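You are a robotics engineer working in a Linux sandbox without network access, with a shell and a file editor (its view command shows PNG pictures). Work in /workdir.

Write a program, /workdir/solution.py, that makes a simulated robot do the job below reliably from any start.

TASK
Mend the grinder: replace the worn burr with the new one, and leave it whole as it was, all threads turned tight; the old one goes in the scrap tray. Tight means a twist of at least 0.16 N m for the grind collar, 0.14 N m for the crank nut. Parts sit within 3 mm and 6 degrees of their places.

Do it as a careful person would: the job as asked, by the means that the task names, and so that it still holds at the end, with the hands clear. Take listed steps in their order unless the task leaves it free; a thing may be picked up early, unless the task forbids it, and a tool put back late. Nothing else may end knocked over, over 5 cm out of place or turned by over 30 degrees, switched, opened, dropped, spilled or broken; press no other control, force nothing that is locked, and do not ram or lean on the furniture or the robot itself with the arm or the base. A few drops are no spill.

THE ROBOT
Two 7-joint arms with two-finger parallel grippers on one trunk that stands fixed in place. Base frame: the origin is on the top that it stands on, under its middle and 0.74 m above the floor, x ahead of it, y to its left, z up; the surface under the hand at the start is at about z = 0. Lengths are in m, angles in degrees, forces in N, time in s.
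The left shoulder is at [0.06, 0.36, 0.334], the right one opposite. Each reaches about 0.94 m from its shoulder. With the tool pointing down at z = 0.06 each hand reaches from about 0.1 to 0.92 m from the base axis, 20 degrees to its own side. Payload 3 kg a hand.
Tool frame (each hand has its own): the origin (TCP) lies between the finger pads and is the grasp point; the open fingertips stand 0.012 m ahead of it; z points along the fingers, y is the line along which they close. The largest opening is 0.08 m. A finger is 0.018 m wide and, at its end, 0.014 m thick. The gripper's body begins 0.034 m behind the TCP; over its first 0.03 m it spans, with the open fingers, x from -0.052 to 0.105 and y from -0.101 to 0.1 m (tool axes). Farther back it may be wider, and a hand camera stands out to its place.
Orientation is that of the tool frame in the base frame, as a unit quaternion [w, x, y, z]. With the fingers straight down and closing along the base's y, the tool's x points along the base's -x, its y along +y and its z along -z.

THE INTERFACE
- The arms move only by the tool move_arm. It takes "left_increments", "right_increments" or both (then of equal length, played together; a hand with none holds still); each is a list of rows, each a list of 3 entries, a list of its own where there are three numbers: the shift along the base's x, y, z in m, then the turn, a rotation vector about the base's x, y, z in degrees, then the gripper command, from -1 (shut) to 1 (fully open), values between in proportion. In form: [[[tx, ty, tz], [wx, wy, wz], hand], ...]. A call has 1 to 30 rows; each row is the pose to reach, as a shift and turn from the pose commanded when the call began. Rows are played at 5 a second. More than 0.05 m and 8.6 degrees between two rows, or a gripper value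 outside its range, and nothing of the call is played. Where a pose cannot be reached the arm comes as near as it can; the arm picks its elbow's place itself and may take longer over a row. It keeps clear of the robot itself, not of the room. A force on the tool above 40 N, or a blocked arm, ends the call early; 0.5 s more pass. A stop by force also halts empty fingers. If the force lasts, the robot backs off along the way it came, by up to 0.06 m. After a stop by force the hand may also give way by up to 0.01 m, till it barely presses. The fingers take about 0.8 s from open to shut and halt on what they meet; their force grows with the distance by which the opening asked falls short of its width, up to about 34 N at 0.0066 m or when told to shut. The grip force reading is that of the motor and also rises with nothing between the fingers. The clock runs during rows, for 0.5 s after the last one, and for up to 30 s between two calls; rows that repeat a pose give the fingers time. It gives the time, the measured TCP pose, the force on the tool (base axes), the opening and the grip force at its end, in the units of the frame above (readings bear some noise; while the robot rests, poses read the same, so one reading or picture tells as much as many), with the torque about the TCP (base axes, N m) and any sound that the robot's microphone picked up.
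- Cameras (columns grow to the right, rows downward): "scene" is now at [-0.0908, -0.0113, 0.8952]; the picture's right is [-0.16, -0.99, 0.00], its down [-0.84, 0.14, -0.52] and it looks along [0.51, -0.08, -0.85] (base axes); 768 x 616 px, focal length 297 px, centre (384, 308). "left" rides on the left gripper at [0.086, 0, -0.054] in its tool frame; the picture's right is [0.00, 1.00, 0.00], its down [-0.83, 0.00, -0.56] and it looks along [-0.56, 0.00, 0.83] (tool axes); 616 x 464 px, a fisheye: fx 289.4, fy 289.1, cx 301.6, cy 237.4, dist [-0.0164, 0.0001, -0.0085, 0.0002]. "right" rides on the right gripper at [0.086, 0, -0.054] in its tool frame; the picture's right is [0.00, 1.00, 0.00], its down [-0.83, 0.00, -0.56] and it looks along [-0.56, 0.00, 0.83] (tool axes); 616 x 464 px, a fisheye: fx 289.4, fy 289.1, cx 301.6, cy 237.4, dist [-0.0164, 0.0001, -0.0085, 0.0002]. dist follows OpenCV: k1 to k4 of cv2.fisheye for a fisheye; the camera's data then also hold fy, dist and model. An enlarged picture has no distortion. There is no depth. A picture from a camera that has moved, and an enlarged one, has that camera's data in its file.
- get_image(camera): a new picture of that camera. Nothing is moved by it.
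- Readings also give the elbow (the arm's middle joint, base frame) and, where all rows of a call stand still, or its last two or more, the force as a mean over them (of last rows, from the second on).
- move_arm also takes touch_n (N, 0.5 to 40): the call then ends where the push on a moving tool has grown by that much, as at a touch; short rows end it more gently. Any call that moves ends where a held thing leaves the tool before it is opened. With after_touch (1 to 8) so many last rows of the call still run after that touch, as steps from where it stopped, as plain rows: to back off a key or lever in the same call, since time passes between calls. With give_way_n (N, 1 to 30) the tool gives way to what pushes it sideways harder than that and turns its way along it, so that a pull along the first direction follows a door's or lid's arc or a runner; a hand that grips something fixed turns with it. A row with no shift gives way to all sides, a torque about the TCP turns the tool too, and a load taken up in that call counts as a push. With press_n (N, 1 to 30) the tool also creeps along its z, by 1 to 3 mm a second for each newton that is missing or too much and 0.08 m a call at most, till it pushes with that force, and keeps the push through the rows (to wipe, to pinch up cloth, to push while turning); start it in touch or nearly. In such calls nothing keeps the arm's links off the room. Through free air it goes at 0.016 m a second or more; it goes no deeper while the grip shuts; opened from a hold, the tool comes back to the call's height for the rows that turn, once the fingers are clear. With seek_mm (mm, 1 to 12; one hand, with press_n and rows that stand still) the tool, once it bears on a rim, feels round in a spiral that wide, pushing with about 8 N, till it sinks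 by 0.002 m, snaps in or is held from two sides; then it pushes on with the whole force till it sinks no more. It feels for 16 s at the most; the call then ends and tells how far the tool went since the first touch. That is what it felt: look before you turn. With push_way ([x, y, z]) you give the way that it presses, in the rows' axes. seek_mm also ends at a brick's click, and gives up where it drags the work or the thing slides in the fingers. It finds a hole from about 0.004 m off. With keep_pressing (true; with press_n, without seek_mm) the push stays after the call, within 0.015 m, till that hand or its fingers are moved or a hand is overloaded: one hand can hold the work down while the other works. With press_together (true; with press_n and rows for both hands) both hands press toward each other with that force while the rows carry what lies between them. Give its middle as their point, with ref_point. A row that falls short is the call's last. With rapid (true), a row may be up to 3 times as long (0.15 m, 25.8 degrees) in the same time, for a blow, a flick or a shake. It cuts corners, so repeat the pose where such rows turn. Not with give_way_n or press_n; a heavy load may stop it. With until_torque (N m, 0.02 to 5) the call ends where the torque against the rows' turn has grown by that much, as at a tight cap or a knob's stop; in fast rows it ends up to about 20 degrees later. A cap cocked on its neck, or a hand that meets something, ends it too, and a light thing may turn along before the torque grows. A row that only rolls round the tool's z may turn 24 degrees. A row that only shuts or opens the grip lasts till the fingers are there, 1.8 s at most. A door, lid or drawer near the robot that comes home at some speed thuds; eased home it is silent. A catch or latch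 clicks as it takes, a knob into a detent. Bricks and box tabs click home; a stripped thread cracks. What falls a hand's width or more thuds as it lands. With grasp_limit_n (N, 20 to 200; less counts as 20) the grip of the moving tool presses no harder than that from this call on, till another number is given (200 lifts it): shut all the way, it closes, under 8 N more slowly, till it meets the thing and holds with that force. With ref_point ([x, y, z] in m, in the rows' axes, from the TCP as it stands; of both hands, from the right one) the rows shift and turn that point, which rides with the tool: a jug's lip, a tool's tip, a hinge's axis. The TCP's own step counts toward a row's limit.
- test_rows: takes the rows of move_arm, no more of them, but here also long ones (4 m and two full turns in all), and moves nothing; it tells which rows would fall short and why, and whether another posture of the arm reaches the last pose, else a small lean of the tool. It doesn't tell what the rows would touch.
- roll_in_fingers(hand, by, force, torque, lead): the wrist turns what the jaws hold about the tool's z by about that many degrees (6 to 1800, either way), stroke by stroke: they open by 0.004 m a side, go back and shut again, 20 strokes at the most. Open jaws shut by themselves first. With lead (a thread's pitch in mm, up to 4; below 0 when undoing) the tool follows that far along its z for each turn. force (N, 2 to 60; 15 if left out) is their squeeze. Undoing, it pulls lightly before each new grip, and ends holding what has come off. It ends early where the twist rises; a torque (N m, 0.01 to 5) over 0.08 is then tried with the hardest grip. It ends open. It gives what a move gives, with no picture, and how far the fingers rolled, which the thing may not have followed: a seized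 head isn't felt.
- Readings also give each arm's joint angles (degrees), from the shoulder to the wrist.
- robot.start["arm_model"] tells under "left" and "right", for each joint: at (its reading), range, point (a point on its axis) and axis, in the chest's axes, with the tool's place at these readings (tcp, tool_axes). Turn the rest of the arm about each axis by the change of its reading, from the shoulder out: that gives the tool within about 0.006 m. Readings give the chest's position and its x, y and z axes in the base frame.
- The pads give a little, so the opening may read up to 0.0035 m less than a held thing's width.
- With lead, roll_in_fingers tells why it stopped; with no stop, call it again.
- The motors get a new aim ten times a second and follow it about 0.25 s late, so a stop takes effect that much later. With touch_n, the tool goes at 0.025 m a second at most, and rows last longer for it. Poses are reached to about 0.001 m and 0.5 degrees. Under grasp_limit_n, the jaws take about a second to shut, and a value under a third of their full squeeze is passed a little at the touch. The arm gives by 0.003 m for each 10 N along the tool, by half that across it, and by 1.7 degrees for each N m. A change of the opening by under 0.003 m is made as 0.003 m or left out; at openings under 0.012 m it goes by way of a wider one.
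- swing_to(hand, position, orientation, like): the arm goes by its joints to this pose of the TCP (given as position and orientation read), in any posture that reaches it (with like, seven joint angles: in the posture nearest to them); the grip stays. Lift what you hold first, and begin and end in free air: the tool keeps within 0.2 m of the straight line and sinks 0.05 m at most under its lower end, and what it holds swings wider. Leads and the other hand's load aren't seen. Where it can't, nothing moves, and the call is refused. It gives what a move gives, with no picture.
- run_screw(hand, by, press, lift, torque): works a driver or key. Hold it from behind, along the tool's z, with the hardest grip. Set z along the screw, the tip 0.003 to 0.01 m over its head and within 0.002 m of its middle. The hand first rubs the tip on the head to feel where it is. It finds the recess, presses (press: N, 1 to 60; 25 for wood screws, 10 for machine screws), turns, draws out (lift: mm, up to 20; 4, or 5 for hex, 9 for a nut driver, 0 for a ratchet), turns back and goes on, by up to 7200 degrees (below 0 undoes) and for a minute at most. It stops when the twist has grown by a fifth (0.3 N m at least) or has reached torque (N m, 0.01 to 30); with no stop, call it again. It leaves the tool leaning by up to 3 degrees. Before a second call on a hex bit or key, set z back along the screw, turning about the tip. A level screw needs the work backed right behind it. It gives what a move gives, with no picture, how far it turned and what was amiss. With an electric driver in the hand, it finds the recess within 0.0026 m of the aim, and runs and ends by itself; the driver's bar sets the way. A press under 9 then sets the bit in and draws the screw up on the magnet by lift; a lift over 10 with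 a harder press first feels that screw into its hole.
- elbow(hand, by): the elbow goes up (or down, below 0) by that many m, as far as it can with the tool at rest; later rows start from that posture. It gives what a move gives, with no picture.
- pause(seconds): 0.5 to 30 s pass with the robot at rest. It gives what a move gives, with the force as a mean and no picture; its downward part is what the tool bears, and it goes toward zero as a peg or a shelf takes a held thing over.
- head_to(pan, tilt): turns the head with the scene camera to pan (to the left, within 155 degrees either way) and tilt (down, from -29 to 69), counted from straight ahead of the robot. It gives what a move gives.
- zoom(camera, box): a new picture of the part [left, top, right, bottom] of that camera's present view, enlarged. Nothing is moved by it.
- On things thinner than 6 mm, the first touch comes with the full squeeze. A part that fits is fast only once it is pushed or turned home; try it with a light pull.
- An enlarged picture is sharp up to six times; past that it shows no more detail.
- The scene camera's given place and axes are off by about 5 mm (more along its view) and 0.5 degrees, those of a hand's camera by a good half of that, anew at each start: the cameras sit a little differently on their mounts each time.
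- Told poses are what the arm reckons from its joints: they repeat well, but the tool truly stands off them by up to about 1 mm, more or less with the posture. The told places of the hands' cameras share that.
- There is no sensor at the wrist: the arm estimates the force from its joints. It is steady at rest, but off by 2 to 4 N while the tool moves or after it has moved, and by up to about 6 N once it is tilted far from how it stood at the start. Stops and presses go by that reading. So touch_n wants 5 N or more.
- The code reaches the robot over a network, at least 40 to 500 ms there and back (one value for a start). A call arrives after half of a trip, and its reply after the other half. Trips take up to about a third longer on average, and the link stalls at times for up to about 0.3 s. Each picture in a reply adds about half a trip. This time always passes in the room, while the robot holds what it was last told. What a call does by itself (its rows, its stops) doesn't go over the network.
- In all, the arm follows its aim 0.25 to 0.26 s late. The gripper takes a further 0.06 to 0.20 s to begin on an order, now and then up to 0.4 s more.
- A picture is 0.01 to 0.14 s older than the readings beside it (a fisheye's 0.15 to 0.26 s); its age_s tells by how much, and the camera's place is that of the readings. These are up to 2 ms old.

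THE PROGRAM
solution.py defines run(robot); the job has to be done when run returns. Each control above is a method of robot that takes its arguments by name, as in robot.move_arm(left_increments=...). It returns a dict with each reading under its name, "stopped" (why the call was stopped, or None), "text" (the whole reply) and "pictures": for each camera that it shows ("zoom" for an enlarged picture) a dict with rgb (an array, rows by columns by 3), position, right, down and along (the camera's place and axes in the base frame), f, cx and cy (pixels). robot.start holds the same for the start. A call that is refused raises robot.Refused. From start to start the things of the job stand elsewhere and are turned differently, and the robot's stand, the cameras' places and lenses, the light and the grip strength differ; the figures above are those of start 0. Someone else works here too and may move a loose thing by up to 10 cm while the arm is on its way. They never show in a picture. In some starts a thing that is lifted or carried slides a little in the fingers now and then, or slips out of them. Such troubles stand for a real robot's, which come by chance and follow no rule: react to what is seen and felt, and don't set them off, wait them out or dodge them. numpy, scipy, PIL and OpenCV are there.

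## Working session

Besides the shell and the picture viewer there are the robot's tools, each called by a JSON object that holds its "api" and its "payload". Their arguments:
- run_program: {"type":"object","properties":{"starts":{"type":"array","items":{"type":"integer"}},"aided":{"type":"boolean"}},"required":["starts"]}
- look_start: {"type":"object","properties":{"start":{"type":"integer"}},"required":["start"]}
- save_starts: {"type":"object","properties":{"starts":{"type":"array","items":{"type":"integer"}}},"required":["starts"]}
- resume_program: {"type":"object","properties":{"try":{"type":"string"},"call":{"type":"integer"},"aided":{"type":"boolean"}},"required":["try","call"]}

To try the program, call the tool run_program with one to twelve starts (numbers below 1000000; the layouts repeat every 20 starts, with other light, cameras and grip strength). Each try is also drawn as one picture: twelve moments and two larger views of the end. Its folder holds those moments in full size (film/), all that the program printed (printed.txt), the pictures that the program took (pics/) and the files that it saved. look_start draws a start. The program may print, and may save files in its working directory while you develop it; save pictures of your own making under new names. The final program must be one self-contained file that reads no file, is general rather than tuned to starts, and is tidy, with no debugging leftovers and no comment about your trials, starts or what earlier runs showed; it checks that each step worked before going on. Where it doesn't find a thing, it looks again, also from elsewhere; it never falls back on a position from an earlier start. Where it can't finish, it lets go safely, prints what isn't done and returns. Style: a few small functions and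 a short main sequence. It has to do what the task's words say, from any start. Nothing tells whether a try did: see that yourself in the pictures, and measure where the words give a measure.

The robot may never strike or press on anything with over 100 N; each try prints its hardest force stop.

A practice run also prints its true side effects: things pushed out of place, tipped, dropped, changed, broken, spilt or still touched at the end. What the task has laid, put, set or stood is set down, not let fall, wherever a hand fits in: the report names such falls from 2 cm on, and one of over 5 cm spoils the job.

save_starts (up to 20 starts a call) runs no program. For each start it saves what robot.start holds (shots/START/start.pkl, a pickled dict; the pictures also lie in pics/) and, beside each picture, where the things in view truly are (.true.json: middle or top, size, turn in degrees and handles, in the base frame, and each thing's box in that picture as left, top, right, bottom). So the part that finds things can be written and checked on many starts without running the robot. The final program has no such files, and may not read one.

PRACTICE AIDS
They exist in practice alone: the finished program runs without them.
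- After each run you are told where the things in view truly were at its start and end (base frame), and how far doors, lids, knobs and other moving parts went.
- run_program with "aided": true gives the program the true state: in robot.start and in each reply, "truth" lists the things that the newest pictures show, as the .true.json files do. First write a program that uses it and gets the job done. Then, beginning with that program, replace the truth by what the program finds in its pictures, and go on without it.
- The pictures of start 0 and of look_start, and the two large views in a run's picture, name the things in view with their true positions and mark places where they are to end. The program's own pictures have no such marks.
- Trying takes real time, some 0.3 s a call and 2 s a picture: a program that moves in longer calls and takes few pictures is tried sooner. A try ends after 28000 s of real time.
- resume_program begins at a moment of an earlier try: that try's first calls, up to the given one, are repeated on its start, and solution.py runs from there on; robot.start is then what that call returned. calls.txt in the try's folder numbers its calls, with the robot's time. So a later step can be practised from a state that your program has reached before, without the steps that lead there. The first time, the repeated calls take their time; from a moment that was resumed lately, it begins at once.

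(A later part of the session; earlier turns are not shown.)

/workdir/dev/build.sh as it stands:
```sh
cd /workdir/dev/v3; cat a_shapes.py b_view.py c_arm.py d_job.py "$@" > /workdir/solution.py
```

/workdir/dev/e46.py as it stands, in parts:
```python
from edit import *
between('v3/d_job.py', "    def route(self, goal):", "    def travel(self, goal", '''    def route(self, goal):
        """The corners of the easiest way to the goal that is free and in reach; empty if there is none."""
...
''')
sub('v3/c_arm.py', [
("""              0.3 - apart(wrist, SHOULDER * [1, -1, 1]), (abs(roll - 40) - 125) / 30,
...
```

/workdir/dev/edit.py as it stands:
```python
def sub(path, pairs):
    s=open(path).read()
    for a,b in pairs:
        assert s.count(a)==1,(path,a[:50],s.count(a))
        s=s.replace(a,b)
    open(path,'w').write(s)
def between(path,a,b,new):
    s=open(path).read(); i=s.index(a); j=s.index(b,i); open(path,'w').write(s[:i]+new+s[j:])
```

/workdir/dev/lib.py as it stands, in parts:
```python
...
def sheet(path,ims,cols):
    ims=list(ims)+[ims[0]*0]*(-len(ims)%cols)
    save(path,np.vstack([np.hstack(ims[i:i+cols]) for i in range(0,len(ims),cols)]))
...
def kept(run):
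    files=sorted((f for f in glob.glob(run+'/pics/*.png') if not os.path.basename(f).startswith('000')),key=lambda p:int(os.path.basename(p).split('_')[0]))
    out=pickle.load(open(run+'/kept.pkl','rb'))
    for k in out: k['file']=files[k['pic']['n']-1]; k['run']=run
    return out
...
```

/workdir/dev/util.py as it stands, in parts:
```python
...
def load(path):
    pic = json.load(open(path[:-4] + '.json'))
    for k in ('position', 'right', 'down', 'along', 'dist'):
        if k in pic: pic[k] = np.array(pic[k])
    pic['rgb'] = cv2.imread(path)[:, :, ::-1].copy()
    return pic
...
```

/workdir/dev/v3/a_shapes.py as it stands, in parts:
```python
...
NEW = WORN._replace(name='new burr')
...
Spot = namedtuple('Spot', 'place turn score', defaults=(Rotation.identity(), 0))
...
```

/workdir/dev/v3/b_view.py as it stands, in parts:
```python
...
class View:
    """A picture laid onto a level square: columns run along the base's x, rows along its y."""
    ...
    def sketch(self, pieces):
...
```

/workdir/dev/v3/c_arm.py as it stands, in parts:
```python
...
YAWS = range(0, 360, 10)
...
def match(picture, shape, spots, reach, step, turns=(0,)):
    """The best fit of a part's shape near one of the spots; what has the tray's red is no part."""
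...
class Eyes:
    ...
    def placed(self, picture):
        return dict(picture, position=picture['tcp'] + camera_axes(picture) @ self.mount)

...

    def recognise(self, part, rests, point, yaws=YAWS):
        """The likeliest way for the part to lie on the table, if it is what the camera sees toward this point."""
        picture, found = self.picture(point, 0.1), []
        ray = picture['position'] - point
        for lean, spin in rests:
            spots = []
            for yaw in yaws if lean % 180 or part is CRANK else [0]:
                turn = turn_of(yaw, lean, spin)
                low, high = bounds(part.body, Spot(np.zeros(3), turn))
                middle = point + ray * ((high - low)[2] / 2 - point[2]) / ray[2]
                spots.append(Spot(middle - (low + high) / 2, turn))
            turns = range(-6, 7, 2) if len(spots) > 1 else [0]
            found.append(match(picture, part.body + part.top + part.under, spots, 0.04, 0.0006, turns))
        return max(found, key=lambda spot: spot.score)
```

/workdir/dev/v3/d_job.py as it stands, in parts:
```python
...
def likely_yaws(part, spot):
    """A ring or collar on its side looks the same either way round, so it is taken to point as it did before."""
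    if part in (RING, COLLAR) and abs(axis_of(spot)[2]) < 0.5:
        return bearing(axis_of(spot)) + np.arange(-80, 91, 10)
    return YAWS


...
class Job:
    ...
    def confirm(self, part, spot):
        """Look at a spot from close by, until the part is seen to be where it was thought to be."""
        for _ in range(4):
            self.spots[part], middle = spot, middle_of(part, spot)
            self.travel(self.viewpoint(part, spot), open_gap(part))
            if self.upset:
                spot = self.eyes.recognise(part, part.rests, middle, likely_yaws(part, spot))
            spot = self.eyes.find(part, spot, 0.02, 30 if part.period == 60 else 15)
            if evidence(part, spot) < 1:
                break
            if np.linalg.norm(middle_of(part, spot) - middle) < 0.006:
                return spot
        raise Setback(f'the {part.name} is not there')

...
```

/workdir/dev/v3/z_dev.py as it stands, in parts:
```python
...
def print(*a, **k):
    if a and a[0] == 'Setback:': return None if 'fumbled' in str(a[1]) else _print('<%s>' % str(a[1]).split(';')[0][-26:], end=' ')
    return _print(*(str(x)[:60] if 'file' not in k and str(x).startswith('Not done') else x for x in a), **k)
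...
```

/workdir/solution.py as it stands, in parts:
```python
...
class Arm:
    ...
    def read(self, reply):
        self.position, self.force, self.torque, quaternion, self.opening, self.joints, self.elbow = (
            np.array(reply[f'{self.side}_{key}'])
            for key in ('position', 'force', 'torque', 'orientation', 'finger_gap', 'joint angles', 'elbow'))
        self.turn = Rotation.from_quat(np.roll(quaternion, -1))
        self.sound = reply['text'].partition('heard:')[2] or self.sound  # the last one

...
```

View /workdir/dev/out.png

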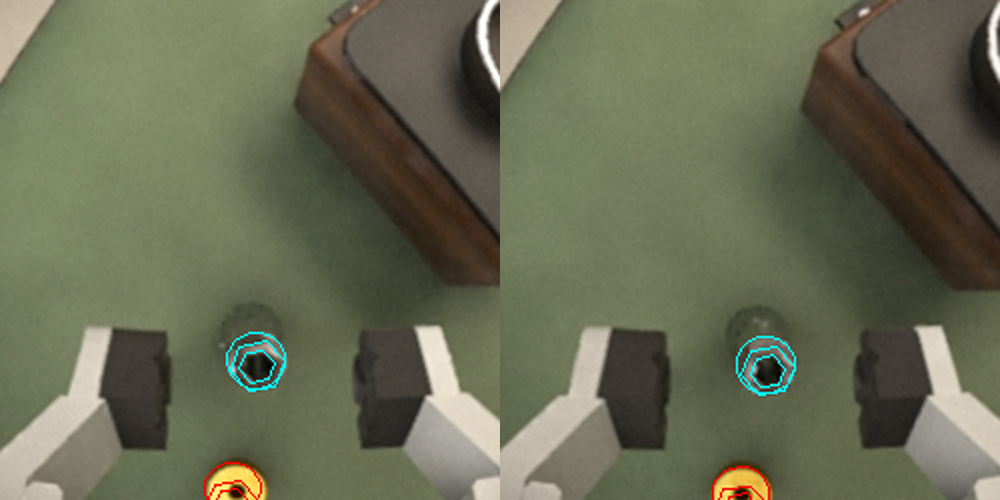

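```bash
cd /workdir/dev && cat > t50.py <<'EOF'
from lib import *
run='/workdir/runs/031_start119'
K=[k for k in kept(run) if k['kind']=='recognise' and k['pic']['tcp'][2]<0.2][:4]
files=sorted((f for f in glob.glob(run+'/pics/*.png') if not os.path.basename(f).startswith('000')),key=lambda p:int(os.path.basename(p).split('_')[0]))
ims=[]
for k in K:
    full=load(files[k['pic']['n']-2]); full['position']=k['pic']['position']
    shape=NEW.body+NEW.top; sp=Spot(np.array([0.4533,-0.0892,0]))
    for reach in 0.04,0.02,0.01:
        s=match(full,shape,[sp],reach,0.0006); print(k['call'],reach,s.place*1000,round(s.score,2))
    v=View(full,np.array([0.4533,-0.0892,0.052]),0.06,0.0006); c,_=v.sketch(placed(shape,sp))
    ims+= [cv2.resize(np.dstack([c]*3),(240,240),interpolation=cv2.INTER_NEAREST), cv2.resize(np.uint8(v.rgb),(240,240)), cv2.resize(np.uint8(np.dstack([np.linalg.norm(v.field,axis=2)*255]*2+[v.red*255])),(240,240))]
sheet('out.png',ims[:3]+ims[-3:],3)
EOF
python t50.py
```

```text
335 0.04 [452.71 -89.4    0.  ] 0.46
335 0.02 [452.71 -89.4    0.  ] 0.46
335 0.01 [452.71 -89.4    0.  ] 0.46
362 0.04 [452.91 -89.59   0.  ] 0.38
362 0.02 [452.91 -89.59   0.  ] 0.38
362 0.01 [452.91 -89.59   0.  ] 0.37
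385 0.04 [453.1  -89.59   0.  ] 0.43
385 0.02 [453.3 -89.4   0. ] 0.43
385 0.01 [453.1  -89.59   0.  ] 0.42
415 0.04 [480.3  -66.93   0.  ] 0.18
415 0.02 [452.91 -89.59   0.  ] 0.39
415 0.01 [452.71 -89.59   0.  ] 0.39
```

```bash
cd /workdir/dev && cat > e47.py <<'EOF'
from edit import *
sub('v3/c_arm.py', [
("def recognise(self, part, rests, point, yaws=YAWS):", "def recognise(self, part, rests, point, reach=0.04, yaws=YAWS):"),
("spots, 0.04, 0.0006, turns))", "spots, reach, 0.0006, turns))"),
])
sub('v3/d_job.py', [
("self.eyes.recognise(part, part.rests, middle, likely_yaws(part, spot))", "self.eyes.recognise(part, part.rests, middle, 0.02, likely_yaws(part, spot))"),
])
EOF
python e47.py; cd ..; sed -n 146,175p runs/031_start120/log.txt | cut -c1-250; cd dev; timeout 500 python t19.py 6
```

```text
 690.6 c385 >> mount hopper
 690.6 c385 >> locate hopper
 690.6 c387    choose 0.078 0.012 -> [0.1438, -0.1865, 0.087, 60.0, 45.0] [0.0s] 
 697.5 c393      pic 34 get_image tcp [ 0.1437 -0.1862  0.0873] mount [ 0.0005 -0.0412 -0.0948]
 697.5 c394      pic 35 zoom tcp [ 0.1437 -0.1862  0.0873] mount [ 0.0005 -0.0412 -0.0948]
 697.5 c394    find hopper Spot([ 143.8 -186.5   -0. ] ypr[-115.3    0.   -57.6] 0.00) 0.02 15 -> Spot([ 143.7 -187.2   -0. ] ypr[-115.3    0.   -57.6] 0.91) [0.0s] TRUE [[0.144, -0.187, 0.021], -116.0, 0, [0.0, 0.042]]
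 697.5 c394    confirm hopper Spot([ 143.8 -186.5   -0. ] ypr[-115.3    0.   -57.6] 0.00) -> Spot([ 143.7 -187.2   -0. ] ypr[-115.3    0.   -57.6] 0.91) [0.1s] 
 697.5 c394 >> grasp hopper
 697.5 c396    choose 0.078 0.012 -> [0.1437, -0.1872, 0.031, 60.0, 45.0] [0.1s] 
 705.1 c401      move {'touch_n': 10}  [] [ 0.1434 -0.1874  0.031 ] [0.4 0.7 0.1] Tz -0.06 gap 0.0783
 706.7 c402 !! grasp hopper the hopper is not between the fingers [ 0.1435 -0.1875  0.031 ] [60. 45.]
 706.7 c402 !! mount hopper the hopper is not between the fingers [ 0.1435 -0.1875  0.031 ] [60. 45.]
 706.7 c402 >> free_hand 
 710.6 c404 >> mount hopper
 710.6 c404 >> locate hopper
 710.6 c406    choose 0.08 0.02 -> [0.15, -0.2, 0.37, 80.0, 20.0] [0.1s] 
 718.1 c412      pic 36 get_image tcp [ 0.1502 -0.2     0.3695] mount [ 0.0005 -0.0412 -0.0948]
 718.1 c413      pic 37 zoom tcp [ 0.1502 -0.2     0.3695] mount [ 0.0005 -0.0412 -0.0948]
 718.1 c413    strays [[157.0, -243.0]]
 718.1 c414      pic 38 get_image tcp [ 0.1502 -0.2     0.3695] mount [ 0.0005 -0.0412 -0.0948]
 718.1 c415      pic 39 zoom tcp [ 0.1502 -0.2     0.3695] mount [ 0.0005 -0.0412 -0.0948]
 718.1 c415    recognise hopper [0.1574, -0.2426, 0.0] -> Spot([ 155.  -246.1    0. ] ypr[0. 0. 0.] 0.97) [0.6s] TRUE [[0.155, -0.246, 0.021], -115.0, 0, [0.0, 0.042]]
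 718.1 c416      pic 40 get_image tcp [ 0.1502 -0.2     0.3695] mount [ 0.0005 -0.0412 -0.0948]
 718.1 c417      pic 41 zoom tcp [ 0.1502 -0.2     0.3695] mount [ 0.0005 -0.0412 -0.0948]
 718.1 c417    recognise hopper [0.2887, 0.0911, 0.0] -> Spot([328.  101.9  29. ] ypr[147.4  90.  158. ] -0.28) [0.8s] TRUE [[0.155, -0.246, 0.021], -115.0, 0, [0.0, 0.042]]
 718.1 c419    choose 0.078 0.012 -> [0.1807, -0.2155, 0.122, 50.0, 45.0] [0.0s] 
 729.1 c425      pic 42 get_image tcp [ 0.1807 -0.2149  0.1222] mount [ 0.0005 -0.0412 -0.0948]
 729.1 c426      pic 43 zoom tcp [ 0.1807 -0.2149  0.1222] mount [ 0.0005 -0.0412 -0.0948]
 729.1 c426    recognise hopper [0.155, -0.2461, 0.0] -> Spot([ 154.6 -245.9    0. ] ypr[0. 0. 0.] 0.97) [0.6s] TRUE [[0.155, -0.246, 0.021], -115.0, 0, [0.0, 0.042]]
 729.1 c427      pic 44 get_image tcp [ 0.1807 -0.2149  0.1222] mount [ 0.0005 -0.0412 -0.0948]
crank nut {'r.G.U': 6, 'G.G.U': 5, 'r.r.G.U': 1}
crank {'r.r.G.U': 1, 'r.G.U': 9, 'G.U': 2}
hopper cover {'r.G.U': 6, 'G.G.U': 3, 'r.G.G.U': 3}
hopper {'X': 1, 'r.r.U': 1, 'r.G.U': 4, 'r.U': 2, 'r.r.G.U': 1, 'r.G.r.G.U': 1, 'G.U': 1, 'G.G.U': 1}
grind collar {'G.G.U': 5, 'r.G.U': 6, 'X': 1}
grinding ring {'G.G.U': 4, 'r.G.U': 7, 'G.U': 1}
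worn burr {'r.G.U': 9, 'G.U': 3}
time [ 4.4   6.78 12.1 ] tests [ 16.  26. 535.]
0 hopper 63 [-176. -172.] [ 194. -272.] X 6.0 535
3 grind collar 180 [-115.  -41.] [ 205. -141.] X 4.4 365
```

```bash
cd /workdir && sh dev/build.sh z_dev.py z_drop.py && python -c "import ast;ast.parse(open('solution.py').read())"
```

```text
(no output)
```

{"api": "run_program", "payload": {"starts": [121,122,123,124,125,126,127,128,133,136,138,139], "aided": true}}

```text
start 121: the program ran to its end; ended at 1264 s after 893 calls; force stops 0; side effects: none; picture: runs/032_start121/film.png
truly, at the start (base frame, m): new burr middle [0.223, -0.244, 0.052], turned 174.0 degrees; hopper cover middle [0.37, 0.0, 0.155], turned -90.0 degrees; grinder crank middle [0.37, -0.038, 0.188], turned -90.0 degrees; grind collar middle [0.37, 0.0, 0.101], turned -90.0 degrees; copper hopper middle [0.37, 0.0, 0.131], turned -90.0 degrees; crank nut middle [0.37, 0.0, 0.189], turned -90.0 degrees; mill scrap top [0.441, 0.25, 0.004], turned -62.0 degrees; leaflet middle [0.609, -0.261, 0.133], turned -90.0 degrees; scrap tray middle [0.441, 0.25, 0.018], turned -62.0 degrees
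truly, at the end (base frame, m): new burr middle [0.37, 0.0, 0.128], turned -151.0 degrees; hopper cover middle [0.37, 0.0, 0.155], turned -145.0 degrees; grinder crank middle [0.37, -0.038, 0.188], turned -91.0 degrees; grind collar middle [0.37, 0.0, 0.101], turned 19.0 degrees; copper hopper middle [0.37, 0.0, 0.131], turned -82.0 degrees; crank nut middle [0.37, 0.0, 0.189], turned 64.0 degrees; worn burr middle [0.441, 0.251, 0.056], turned -8.0 degrees; mill scrap top [0.441, 0.25, 0.004], turned -62.0 degrees; scrap tray middle [0.441, 0.25, 0.018], turned -62.0 degrees; leaflet middle [0.609, -0.261, 0.133], turned -90.0 degrees
[nk nut] [ cover] [collar] <e held thing left the tool> [g ring] [w burr] <e held thing left the tool> <e held thing left the tool> <opper cover does not go in> The grinder is mended.

start 122: the program ran to its end; ended at 988 s after 736 calls; force stops 0; side effects: none; picture: runs/032_start122/film.png
truly, at the start (base frame, m): new burr middle [0.392, -0.12, 0.052], turned 82.0 degrees; hopper cover middle [0.37, 0.0, 0.155], turned -90.0 degrees; grinder crank middle [0.37, -0.038, 0.188], turned -90.0 degrees; grind collar middle [0.37, 0.0, 0.101], turned -90.0 degrees; copper hopper middle [0.37, 0.0, 0.131], turned -90.0 degrees; crank nut middle [0.37, 0.0, 0.189], turned -90.0 degrees; worn burr middle [0.37, 0.0, 0.128], turned -90.0 degrees; mill scrap top [0.527, 0.251, 0.004], turned -78.0 degrees; leaflet middle [0.641, -0.284, 0.133], turned -96.0 degrees; scrap tray middle [0.527, 0.251, 0.018], turned -78.0 degrees
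truly, at the end (base frame, m): new burr middle [0.37, 0.0, 0.128], turned -150.0 degrees; hopper cover middle [0.37, 0.0, 0.155], turned -89.0 degrees; grinder crank middle [0.37, -0.038, 0.188], turned -90.0 degrees; grind collar middle [0.37, 0.0, 0.101], turned -48.0 degrees; copper hopper middle [0.37, 0.0, 0.131], turned -93.0 degrees; crank nut middle [0.37, 0.0, 0.189], turned 45.0 degrees; worn burr middle [0.528, 0.253, 0.056], turned -22.0 degrees; mill scrap top [0.527, 0.251, 0.004], turned -78.0 degrees
[ cover] <oes not face the right way> The grinder is mended.

start 123: the program ran to its end; ended at 1131 s after 819 calls; force stops 0; side effects: none; picture: runs/032_start123/film.png
truly, at the start (base frame, m): new burr middle [0.293, -0.278, 0.052], turned 117.0 degrees; hopper cover middle [0.32, -0.1, 0.155], turned -90.0 degrees; grinder crank middle [0.32, -0.138, 0.188], turned -90.0 degrees; grind collar middle [0.32, -0.1, 0.101], turned -90.0 degrees; copper hopper middle [0.32, -0.1, 0.131], turned -90.0 degrees; crank nut middle [0.32, -0.1, 0.189], turned -90.0 degrees; mill scrap top [0.402, 0.139, 0.004], turned -93.0 degrees; leaflet middle [0.511, -0.448, 0.133], turned -103.0 degrees
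truly, at the end (base frame, m): new burr middle [0.32, -0.099, 0.128], turned 150.0 degrees; hopper cover middle [0.32, -0.1, 0.155], turned -113.0 degrees; grinder crank middle [0.32, -0.138, 0.188], turned -90.0 degrees; grind collar middle [0.32, -0.1, 0.101], turned -25.0 degrees; copper hopper middle [0.32, -0.1, 0.131], turned -95.0 degrees; crank nut middle [0.32, -0.1, 0.189], turned 63.0 degrees; worn burr middle [0.402, 0.139, 0.056], turned 35.0 degrees; mill scrap top [0.402, 0.139, 0.004], turned -93.0 degrees; scrap tray middle [0.402, 0.139, 0.018], turned -93.0 degrees
[n burr] [ cover] [ cover] [ cover] [crank] The grinder is mended.

start 124: the program ran to its end; ended at 597 s after 542 calls; force stops 0; side effects: none; picture: runs/032_start124/film.png
truly, at the start (base frame, m): new burr middle [0.411, -0.182, 0.052], turned 151.0 degrees; hopper cover middle [0.37, 0.05, 0.155], turned -90.0 degrees; grinder crank middle [0.37, 0.012, 0.188], turned -90.0 degrees; grind collar middle [0.37, 0.05, 0.101], turned -90.0 degrees; copper hopper middle [0.37, 0.05, 0.131], turned -90.0 degrees; crank nut middle [0.37, 0.05, 0.189], turned -90.0 degrees; mill scrap top [0.314, 0.265, 0.004], turned -90.0 degrees; leaflet middle [0.609, -0.265, 0.133], turned -98.0 degrees; scrap tray middle [0.314, 0.265, 0.018], turned -90.0 degrees
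truly, at the end (base frame, m): new burr middle [0.411, -0.182, 0.052], turned 151.0 degrees; grinding ring middle [0.37, 0.05, 0.091], turned -90.0 degrees; hopper cover middle [0.239, -0.04, 0.01], turned -119.0 degrees; grinder crank middle [0.183, -0.199, 0.021], turned -104.0 degrees; grind collar middle [0.37, 0.05, 0.101], turned -90.0 degrees; copper hopper middle [0.305, -0.029, 0.028], turned -16.0 degrees; crank nut middle [0.549, 0.129, 0.008], turned -100.0 degrees; worn burr middle [0.37, 0.05, 0.128], turned -90.0 degrees; mill scrap top [0.314, 0.265, 0.004], turned -90.0 degrees; scrap tray middle [0.314, 0.265, 0.018], turned -90.0 degrees
[hopper] [hopper] <t to be found on the table> <is not between the fingers> <t to be found on the table> <is not between the fingers> <t to be found on the table> <is not between the fingers> Not done: take off the hopper, take off the grind collar, ta

start 125: the program ran to its end; ended at 886 s after 607 calls; force stops 0; side effects: none; picture: runs/032_start125/film.png
truly, at the start (base frame, m): new burr middle [0.406, -0.209, 0.052], turned 168.0 degrees; hopper cover middle [0.37, -0.1, 0.155], turned -90.0 degrees; grinder crank middle [0.37, -0.138, 0.188], turned -90.0 degrees; grind collar middle [0.37, -0.1, 0.101], turned -90.0 degrees; copper hopper middle [0.37, -0.1, 0.131], turned -90.0 degrees; crank nut middle [0.37, -0.1, 0.189], turned -90.0 degrees; mill scrap top [0.448, 0.116, 0.004], turned -80.0 degrees; scrap tray middle [0.448, 0.116, 0.018], turned -80.0 degrees; leaflet middle [0.651, -0.429, 0.133], turned -94.0 degrees
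truly, at the end (base frame, m): new burr middle [0.406, -0.209, 0.052], turned 168.0 degrees; grinding ring middle [0.37, -0.1, 0.091], turned -90.0 degrees; hopper cover middle [0.239, 0.082, 0.01], turned -92.0 degrees; grinder crank middle [0.538, -0.104, 0.047], turned -130.0 degrees; grind collar middle [-0.038, -0.239, 0.028], turned -89.0 degrees; copper hopper middle [0.311, -0.381, 0.021], turned -165.0 degrees; crank nut middle [0.165, 0.032, 0.008], turned -31.0 degrees; worn burr middle [0.37, -0.1, 0.128], turned -90.0 degrees; mill scrap top [0.448, 0.116, 0.004], turned -80.0 degrees
[nk nut] [crank] [collar] <t to be found on the table> <is not between the fingers> <t to be found on the table> <is not between the fingers> <t to be found on the table> <is not between the fingers> <t to be found on the table> Not done: take off the grind collar, take off the grinding r

start 126: the program ran to its end; ended at 729 s after 648 calls; force stops 0; side effects: mill burr worn was dropped, not set down; picture: runs/032_start126/film.png
truly, at the start (base frame, m): new burr middle [0.117, -0.19, 0.052], turned -101.0 degrees; hopper cover middle [0.32, -0.05, 0.155], turned -90.0 degrees; grinder crank middle [0.32, -0.088, 0.188], turned -90.0 degrees; grind collar middle [0.32, -0.05, 0.101], turned -90.0 degrees; copper hopper middle [0.32, -0.05, 0.131], turned -90.0 degrees; crank nut middle [0.32, -0.05, 0.189], turned -90.0 degrees; mill scrap top [0.364, 0.181, 0.004], turned -118.0 degrees; leaflet middle [0.536, -0.283, 0.133], turned -99.0 degrees
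truly, at the end (base frame, m): new burr middle [0.117, -0.19, 0.052], turned -101.0 degrees; grinding ring middle [0.264, -0.576, 0.015], turned 153.0 degrees; hopper cover middle [0.216, 0.179, 0.01], turned -26.0 degrees; grinder crank middle [0.081, 0.129, 0.021], turned -177.0 degrees; grind collar middle [0.24, -0.478, 0.017], turned 172.0 degrees; copper hopper middle [0.287, -0.307, 0.021], turned -127.0 degrees; crank nut middle [0.55, 0.107, 0.008], turned -103.0 degrees; worn burr middle [0.469, 0.228, 0.01], turned 136.0 degrees; mill scrap top [0.411, 0.32, 0.004], turned -79.0 degrees; scrap tray middle [0.411, 0.32, 0.018], turned -79.0 degrees
[n burr] [n burr] <e held thing left the tool> [n burr] [n burr] [n burr] <mething over the worn burr> <mething over the worn burr> Not done: put the worn burr in the tray, fit the new burr, f

start 127: the program ran to its end; ended at 866 s after 600 calls; force stops 0; side effects: none; picture: runs/032_start127/film.png
truly, at the start (base frame, m): new burr middle [0.275, 0.019, 0.052], turned -39.0 degrees; hopper cover middle [0.32, -0.05, 0.155], turned -90.0 degrees; grinder crank middle [0.32, -0.088, 0.188], turned -90.0 degrees; grind collar middle [0.32, -0.05, 0.101], turned -90.0 degrees; copper hopper middle [0.32, -0.05, 0.131], turned -90.0 degrees; crank nut middle [0.32, -0.05, 0.189], turned -90.0 degrees; worn burr middle [0.32, -0.05, 0.128], turned -90.0 degrees; mill scrap top [0.355, 0.25, 0.004], turned -88.0 degrees; leaflet middle [0.496, -0.336, 0.133], turned -82.0 degrees
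truly, at the end (base frame, m): new burr middle [0.32, -0.05, 0.128], turned -29.0 degrees; hopper cover middle [0.32, -0.05, 0.155], turned -91.0 degrees; grinder crank middle [0.321, -0.088, 0.188], turned -90.0 degrees; grind collar middle [0.32, -0.05, 0.101], turned -23.0 degrees; copper hopper middle [0.32, -0.05, 0.131], turned -15.0 degrees; crank nut middle [0.32, -0.05, 0.189], turned 48.0 degrees; worn burr middle [0.355, 0.25, 0.056], turned 160.0 degrees; mill scrap top [0.355, 0.25, 0.004], turned -88.0 degrees; leaflet middle [0.496, -0.336, 0.133], turned -82.0 degrees
[hopper] The grinder is mended.

start 128: the program ran to its end; ended at 1240 s after 935 calls; force stops 0; side effects: none; picture: runs/032_start128/film.png
truly, at the start (base frame, m): new burr middle [0.282, -0.133, 0.052], turned -174.0 degrees; hopper cover middle [0.42, -0.1, 0.155], turned -90.0 degrees; grinder crank middle [0.42, -0.138, 0.188], turned -90.0 degrees; grind collar middle [0.42, -0.1, 0.101], turned -90.0 degrees; copper hopper middle [0.42, -0.1, 0.131], turned -90.0 degrees; crank nut middle [0.42, -0.1, 0.189], turned -90.0 degrees; worn burr middle [0.42, -0.1, 0.128], turned -90.0 degrees; mill scrap top [0.543, 0.21, 0.004], turned -90.0 degrees; leaflet middle [0.632, -0.412, 0.133], turned -79.0 degrees; scrap tray middle [0.543, 0.21, 0.018], turned -90.0 degrees
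truly, at the end (base frame, m): hopper cover middle [0.42, -0.099, 0.155], turned -91.0 degrees; grinder crank middle [0.421, -0.138, 0.188], turned -89.0 degrees; grind collar middle [0.42, -0.1, 0.101], turned -27.0 degrees; copper hopper middle [0.42, -0.1, 0.131], turned -95.0 degrees; crank nut middle [0.42, -0.1, 0.189], turned 157.0 degrees; worn burr middle [0.543, 0.211, 0.056], turned -20.0 degrees; mill scrap top [0.543, 0.21, 0.004], turned -90.0 degrees
[crank] [hopper] <e held thing left the tool> [crank] [crank] [crank] <is not between the fingers> The grinder is mended.

start 133: the program ran to its end; ended at 1439 s after 842 calls; force stops 0; side effects: none; picture: runs/032_start133/film.png
truly, at the start (base frame, m): new burr middle [0.301, -0.226, 0.052], turned 144.0 degrees; hopper cover middle [0.32, -0.1, 0.155], turned -90.0 degrees; grinder crank middle [0.32, -0.138, 0.188], turned -90.0 degrees; grind collar middle [0.32, -0.1, 0.101], turned -90.0 degrees; copper hopper middle [0.32, -0.1, 0.131], turned -90.0 degrees; crank nut middle [0.32, -0.1, 0.189], turned -90.0 degrees; mill scrap top [0.45, 0.061, 0.004], turned -102.0 degrees; leaflet middle [0.501, -0.396, 0.133], turned -96.0 degrees
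truly, at the end (base frame, m): new burr middle [0.32, -0.1, 0.128], turned -92.0 degrees; hopper cover middle [0.32, -0.1, 0.155], turned -90.0 degrees; grinder crank middle [0.319, -0.136, 0.157], turned -91.0 degrees; grind collar middle [0.32, -0.1, 0.101], turned -51.0 degrees; copper hopper middle [0.32, -0.1, 0.131], turned -40.0 degrees; crank nut middle [0.32, -0.1, 0.189], turned 42.0 degrees; worn burr middle [0.45, 0.062, 0.056], turned -84.0 degrees; mill scrap top [0.45, 0.061, 0.004], turned -102.0 degrees; scrap tray middle [0.45, 0.061, 0.018], turned -102.0 degrees; leaflet middle [0.501, -0.396, 0.133], turned -96.0 degrees
[crank] [ cover] <t to be found on the table> [hopper] [collar] [g ring] <e held thing left the tool> The grinder is mended.

start 136: the program ran to its end; ended at 760 s after 596 calls; force stops 0; side effects: none; picture: runs/032_start136/film.png
truly, at the start (base frame, m): new burr middle [0.339, -0.052, 0.052], turned -130.0 degrees; hopper cover middle [0.27, 0.0, 0.155], turned -90.0 degrees; grinder crank middle [0.27, -0.038, 0.188], turned -90.0 degrees; grind collar middle [0.27, 0.0, 0.101], turned -90.0 degrees; copper hopper middle [0.27, 0.0, 0.131], turned -90.0 degrees; crank nut middle [0.27, 0.0, 0.189], turned -90.0 degrees; worn burr middle [0.27, 0.0, 0.128], turned -90.0 degrees; mill scrap top [0.199, 0.232, 0.004], turned -111.0 degrees; leaflet middle [0.422, -0.331, 0.133], turned -87.0 degrees
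truly, at the end (base frame, m): new burr middle [0.339, -0.052, 0.052], turned -130.0 degrees; grinding ring middle [0.27, 0.0, 0.091], turned -90.0 degrees; hopper cover middle [0.426, 0.072, 0.01], turned -106.0 degrees; grinder crank middle [0.472, -0.029, 0.021], turned -98.0 degrees; grind collar middle [0.271, -0.013, 0.169], turned 3.0 degrees; copper hopper middle [0.501, 0.179, 0.021], turned -30.0 degrees; crank nut middle [0.406, 0.13, 0.008], turned -98.0 degrees; worn burr middle [0.27, 0.0, 0.128], turned -89.0 degrees; mill scrap top [0.199, 0.232, 0.004], turned -111.0 degrees; leaflet middle [0.422, -0.331, 0.133], turned -87.0 degrees
[ cover] [collar] <t to be found on the table> <is not between the fingers> <t to be found on the table> <is not between the fingers> <t to be found on the table> <is not between the fingers> <t to be found on the table> Not done: take off the grind collar, take off the grinding r

start 138: the program ran to its end; ended at 1129 s after 783 calls; force stops 0; side effects: none; picture: runs/032_start138/film.png
truly, at the start (base frame, m): new burr middle [0.286, -0.362, 0.052], turned 56.0 degrees; hopper cover middle [0.32, -0.05, 0.155], turned -90.0 degrees; grinder crank middle [0.32, -0.088, 0.188], turned -90.0 degrees; grind collar middle [0.32, -0.05, 0.101], turned -90.0 degrees; copper hopper middle [0.32, -0.05, 0.131], turned -90.0 degrees; crank nut middle [0.32, -0.05, 0.189], turned -90.0 degrees; mill scrap top [0.343, 0.283, 0.004], turned -119.0 degrees; leaflet middle [0.524, -0.351, 0.133], turned -72.0 degrees; scrap tray middle [0.343, 0.283, 0.018], turned -119.0 degrees
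truly, at the end (base frame, m): new burr middle [0.32, -0.049, 0.128], turned -150.0 degrees; hopper cover middle [0.32, -0.05, 0.155], turned -44.0 degrees; grinder crank middle [0.32, -0.088, 0.188], turned -91.0 degrees; grind collar middle [0.32, -0.05, 0.101], turned -7.0 degrees; copper hopper middle [0.32, -0.05, 0.131], turned -141.0 degrees; crank nut middle [0.32, -0.05, 0.189], turned 67.0 degrees; worn burr middle [0.342, 0.284, 0.056], turned 169.0 degrees; mill scrap top [0.343, 0.283, 0.004], turned -119.0 degrees; leaflet middle [0.524, -0.351, 0.133], turned -72.0 degrees
[ cover] [collar] [hopper] <e held thing left the tool> [ cover] The grinder is mended.

start 139: the program ran to its end; ended at 1486 s after 928 calls; force stops 0; side effects: none; picture: runs/032_start139/film.png
truly, at the start (base frame, m): new burr middle [0.122, -0.244, 0.052], turned -70.0 degrees; hopper cover middle [0.32, -0.1, 0.155], turned -90.0 degrees; grinder crank middle [0.32, -0.138, 0.188], turned -90.0 degrees; grind collar middle [0.32, -0.1, 0.101], turned -90.0 degrees; copper hopper middle [0.32, -0.1, 0.131], turned -90.0 degrees; crank nut middle [0.32, -0.1, 0.189], turned -90.0 degrees; mill scrap top [0.303, 0.104, 0.004], turned -68.0 degrees; leaflet middle [0.521, -0.461, 0.133], turned -69.0 degrees
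truly, at the end (base frame, m): new burr middle [0.32, -0.1, 0.128], turned -30.0 degrees; hopper cover middle [0.32, -0.1, 0.155], turned -90.0 degrees; grinder crank middle [0.32, -0.138, 0.188], turned -91.0 degrees; grind collar middle [0.32, -0.1, 0.101], turned -21.0 degrees; copper hopper middle [0.32, -0.1, 0.131], turned -84.0 degrees; crank nut middle [0.32, -0.1, 0.189], turned 70.0 degrees; worn burr middle [0.294, 0.128, 0.056], turned -139.0 degrees; mill scrap top [0.296, 0.128, 0.004], turned -70.0 degrees; scrap tray middle [0.296, 0.128, 0.018], turned -70.0 degrees
[nk nut] [crank] [g ring] [g ring] [crank] The grinder is mended.
```

```bash
cd /workdir; grep -n 'crank' runs/032_start133/log.txt | grep -v 'nut' | cut -c1-235 | head -40
```

```text
19:  80.6 c56    find crank Spot([320.2 -99.8 168. ] ypr[0. 0. 0.] 0.00) 0.003 180 -> Spot([ 320.1 -100.6  168. ] ypr[-90.   0.   0.] 0.47) [1.1s] TRUE [[0.32, -0.138, 0.188], -90.0, 3, [0.164, 0.213]]
41: 220.2 c117 >> remove crank
42: 220.2 c117 >> grasp crank
47: 235.2 c129 FUMBLE crank [ 0.281  -0.0488  0.225  74.5086 45.    ]
50: 243.6 c132 !! remove crank fumbled [ 0.2617 -0.0233  0.2249] [66.7629 45.    ]
52: 247.9 c134 >> remove crank
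53: 247.9 c134 >> locate crank
60: 256.1 c145    recognise crank [0.4521, 0.0593, 0.0] -> Spot([366.9  46.8  11.8] ypr[-80.  79.  10.] 0.11) [1.7s] TRUE [[0.264, -0.3, 0.009], -121.0, 159, [-0.03, 0.047]]
63: 256.1 c147    recognise crank [0.2663, -0.313, 0.0] -> Spot([ 286.  -267.6    0. ] ypr[-114.    0.    0.] 0.56) [1.3s] TRUE [[0.264, -0.3, 0.009], -121.0, 159, [-0.03, 0.047]]
67: 272.5 c156    recognise crank [0.2708, -0.3018, 0.022] 0.02 -> Spot([ 284.5 -265.3    0. ] ypr[-120.    0.    0.] 0.54) [0.7s] TRUE [[0.264, -0.3, 0.009], -121.0, 159, [-0.03, 0.047]]
70: 272.5 c158    find crank Spot([ 284.5 -265.3    0. ] ypr[-120.    0.    0.] 0.54) 0.02 15 -> Spot([ 285.4 -264.     0. ] ypr[-121.    0.    0.] 0.51) [0.4s] TRUE [[0.264, -0.3, 0.009], -121.0, 159, [-0.03, 0.047]]
74: 282.1 c166    recognise crank [0.2661, -0.2961, 0.022] 0.02 -> Spot([ 284.5 -265.4    0. ] ypr[-120.    0.    0.] 0.55) [0.9s] TRUE [[0.264, -0.3, 0.009], -121.0, 159, [-0.03, 0.047]]
77: 282.1 c168    find crank Spot([ 284.5 -265.4    0. ] ypr[-120.    0.    0.] 0.55) 0.02 15 -> Spot([ 285.4 -263.9    0. ] ypr[-121.    0.    0.] 0.50) [0.4s] TRUE [[0.264, -0.3, 0.009], -121.0, 159, [-0.03, 0.047]]
78: 282.1 c168    confirm crank Spot([ 286.  -267.6    0. ] ypr[-114.    0.    0.] 0.56) -> Spot([ 285.4 -263.9    0. ] ypr[-121.    0.    0.] 0.50) [2.6s] 
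366:1172.6 c693 >> mount crank
367:1172.6 c693 >> locate crank
371:1182.4 c703    find crank Spot([ 285.4 -263.9    0. ] ypr[-121.    0.    0.] 0.50) 0.02 15 -> Spot([ 285.2 -264.     0. ] ypr[-121.    0.    0.] 0.49) [0.4s] TRUE [[0.264, -0.3, 0.009], -121.0, 159, [-0.03, 0.047]]
372:1182.4 c703    confirm crank Spot([ 285.4 -263.9    0. ] ypr[-121.    0.    0.] 0.50) -> Spot([ 285.2 -264.     0. ] ypr[-121.    0.    0.] 0.49) [0.5s] 
373:1182.4 c703 >> grasp crank
381:1223.3 c727 >> locate crank
385:1229.3 c735    recognise crank [0.2259, 0.1854, 0.022] 0.02 -> Spot([262.1 190.6   0. ] ypr[-172.    0.    0.] 0.52) [0.7s] TRUE [[0.221, 0.185, 0.009], -173.0, 159, [-0.03, 0.047]]
388:1229.3 c737    find crank Spot([262.1 190.6   0. ] ypr[-172.    0.    0.] 0.52) 0.02 15 -> Spot([264.2 190.6   0. ] ypr[-172.    0.    0.] 0.45) [0.3s] TRUE [[0.221, 0.185, 0.009], -173.0, 159, [-0.03, 0.047]]
389:1229.3 c737    confirm crank Spot([262.7 191.9   0. ] ypr[-169.7    0.   153.1] 0.00) -> Spot([264.2 190.6   0. ] ypr[-172.    0.    0.] 0.45) [1.1s] 
390:1229.3 c737 >> grasp crank
393:1255.2 c753 >> insert crank
398:1275.7 c761 >> align crank
401:1281.5 c768    find crank Spot([320.2 -99.8 168. ] ypr[-90.   0.   0.] 0.00) 0.003 30 -> Spot([ 319.3 -100.9  168. ] ypr[-91.   0.   0.] 0.44) [0.3s] TRUE [[0.319, -0.136, 0.156], -91.0, 175, [0.13, 0.182]]
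426:1407.4 c818 >> align crank
429:1414.2 c825    find crank Spot([320.2 -99.8 168. ] ypr[-90.   0.   0.] 0.00) 0.003 30 -> Spot([320.1 -99.6 168. ] ypr[-93.   0.   0.] 0.28) [0.3s] TRUE [[0.318, -0.136, 0.157], -93.0, 177, [0.132, 0.181]]
430:1414.2 c825 >> grasp crank
434:1435.1 c841    find crank Spot([320.2 -99.8 168. ] ypr[-90.   0.   0.] 0.00) 0.003 30 -> Spot([320.  -99.5 168. ] ypr[-91.5   0.    0. ] 0.31) [0.3s] TRUE [[0.319, -0.136, 0.157], -91.0, 177, [0.132, 0.182]]
```

```bash
cd /workdir && grep -n 'align\|find new burr\|find crank S\|!!' runs/032_start122/log.txt | cut -c1-220 | head -30
```

```text
18:  49.8 c52    find crank Spot([369.8   0.4 168. ] ypr[0. 0. 0.] 0.00) 0.003 180 -> Spot([ 3.698e+02 -2.000e-01  1.680e+02] ypr[-90.   0.   0.] 0.52) [0.8s] TRUE [[0.37, -0.038, 0.188], -90.0, 3, [0.164, 0.213]]
30:  63.7 c72    find new burr Spot([ 390.2 -120.9    0. ] ypr[0. 0. 0.] 0.25) 0.02 30 -> Spot([ 391.3 -119.9    0. ] ypr[23.  0.  0.] 0.45) [0.4s] TRUE [[0.392, -0.12, 0.052], 82.0, 0, [0.0, 0.104]]
55: 212.0 c150 !! park  fumbled [0.5483 0.0567 0.1105] [60.4645  0.    ]
56: 212.0 c150 !! remove hopper cover fumbled [0.5483 0.0567 0.1105] [60.4645  0.    ]
119: 453.2 c303    find new burr Spot([ 391.3 -119.9    0. ] ypr[23.  0.  0.] 0.45) 0.02 30 -> Spot([ 391.  -119.6    0. ] ypr[23.5  0.   0. ] 0.37) [0.4s] TRUE [[0.392, -0.12, 0.052], 82.0, 0, [0.0, 0.104]]
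126: 479.8 c322 >> align new burr
129: 483.6 c329    find new burr Spot([369.8   0.4  76. ] ypr[-90.   0.   0.] 0.00) 0.003 30 -> Spot([369.2   0.4  76. ] ypr[-93.   0.   0.] 0.51) [0.2s] TRUE [[0.37, 0.0, 0.128], -151.0, 0, [0.076, 0.18]]
134: 498.1 c345    find new burr Spot([369.8   0.4  76. ] ypr[-90.   0.   0.] 0.00) 0.003 30 -> Spot([3.694e+02 3.000e-01 7.600e+01] ypr[-94.5   0.    0. ] 0.52) [0.1s] TRUE [[0.37, 0.0, 0.128], -155.0, 0, [0.076, 0.18]]
139: 512.3 c361    find new burr Spot([369.8   0.4  76. ] ypr[-90.   0.   0.] 0.00) 0.003 30 -> Spot([3.699e+02 3.000e-01 7.600e+01] ypr[-93.5   0.    0. ] 0.54) [0.2s] TRUE [[0.37, 0.0, 0.128], -154.0, 0, [0.076, 0.18]]
144: 526.2 c377    find new burr Spot([369.8   0.4  76. ] ypr[-90.   0.   0.] 0.00) 0.003 30 -> Spot([3.693e+02 3.000e-01 7.600e+01] ypr[-94.   0.   0.] 0.53) [0.2s] TRUE [[0.37, 0.0, 0.128], -153.0, 0, [0.076, 0.18]]
149: 540.3 c393    find new burr Spot([369.8   0.4  76. ] ypr[-90.   0.   0.] 0.00) 0.003 30 -> Spot([369.2   0.5  76. ] ypr[-92.5   0.    0. ] 0.51) [0.1s] TRUE [[0.37, 0.0, 0.128], -153.0, 0, [0.076, 0.18]]
152: 551.0 c402 !! align new burr the new burr does not face the right way [0.3699 0.0005 0.2251] [92.5 45. ]
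153: 551.0 c402 !! mount new burr the new burr does not face the right way [0.3699 0.0005 0.2251] [92.5 45. ]
170: 581.0 c434    find new burr Spot([215.2 -16.2   0. ] ypr[0. 0. 0.] 0.37) 0.02 30 -> Spot([215.3 -15.7   0. ] ypr[18.  0.  0.] 0.43) [0.4s] TRUE [[0.216, -0.015, 0.052], -161.0, 0, [0.0, 0.104]]
177: 603.3 c452 >> align new burr
180: 606.9 c459    find new burr Spot([369.8   0.4  76. ] ypr[-90.   0.   0.] 0.00) 0.003 30 -> Spot([369.9   0.4  76. ] ypr[-93.   0.   0.] 0.54) [0.2s] TRUE [[0.37, 0.0, 0.128], -154.0, 0, [0.076, 0.18]]
185: 620.9 c475    find new burr Spot([369.8   0.4  76. ] ypr[-90.   0.   0.] 0.00) 0.003 30 -> Spot([369.9   0.5  76. ] ypr[-92.5   0.    0. ] 0.53) [0.2s] TRUE [[0.37, 0.0, 0.128], -154.0, 0, [0.076, 0.18]]
190: 635.1 c491    find new burr Spot([369.8   0.4  76. ] ypr[-90.   0.   0.] 0.00) 0.003 30 -> Spot([3.696e+02 3.000e-01 7.600e+01] ypr[-94.5   0.    0. ] 0.51) [0.2s] TRUE [[0.37, 0.0, 0.128], -154.0, 0, [0.076, 0.18]]
195: 649.4 c507    find new burr Spot([369.8   0.4  76. ] ypr[-90.   0.   0.] 0.00) 0.003 30 -> Spot([3.698e+02 1.000e-01 7.600e+01] ypr[-92.   0.   0.] 0.51) [0.2s] TRUE [[0.37, 0.0, 0.128], -152.0, 0, [0.076, 0.18]]
262: 856.2 c653    find crank Spot([ 215.2 -210.8    0. ] ypr[-96.1   0.   23.5] 0.00) 0.02 15 -> Spot([ 215.2 -211.1    0. ] ypr[-96.1   0.   23.5] 0.62) [0.3s] TRUE [[0.212, -0.249, 0.021], -96.0, 2, [-0.003, 0.045]]
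269: 875.8 c672 >> align crank
272: 878.6 c678    find crank Spot([369.8   0.4 168. ] ypr[-90.   0.   0.] 0.00) 0.003 30 -> Spot([ 3.701e+02 -2.000e-01  1.680e+02] ypr[-90.5   0.    0. ] 0.58) [0.2s] TRUE [[0.37, -0.038, 0.188], -90.0, 5, [0.162, 0.21
297: 980.8 c728 >> align crank
301: 986.2 c735    find crank Spot([369.8   0.4 168. ] ypr[-90.   0.   0.] 0.00) 0.003 30 -> Spot([369.8   0.7 168. ] ypr[-90.   0.   0.] 0.46) [0.2s] TRUE [[0.37, -0.038, 0.188], -90.0, 3, [0.164, 0.213]]
```

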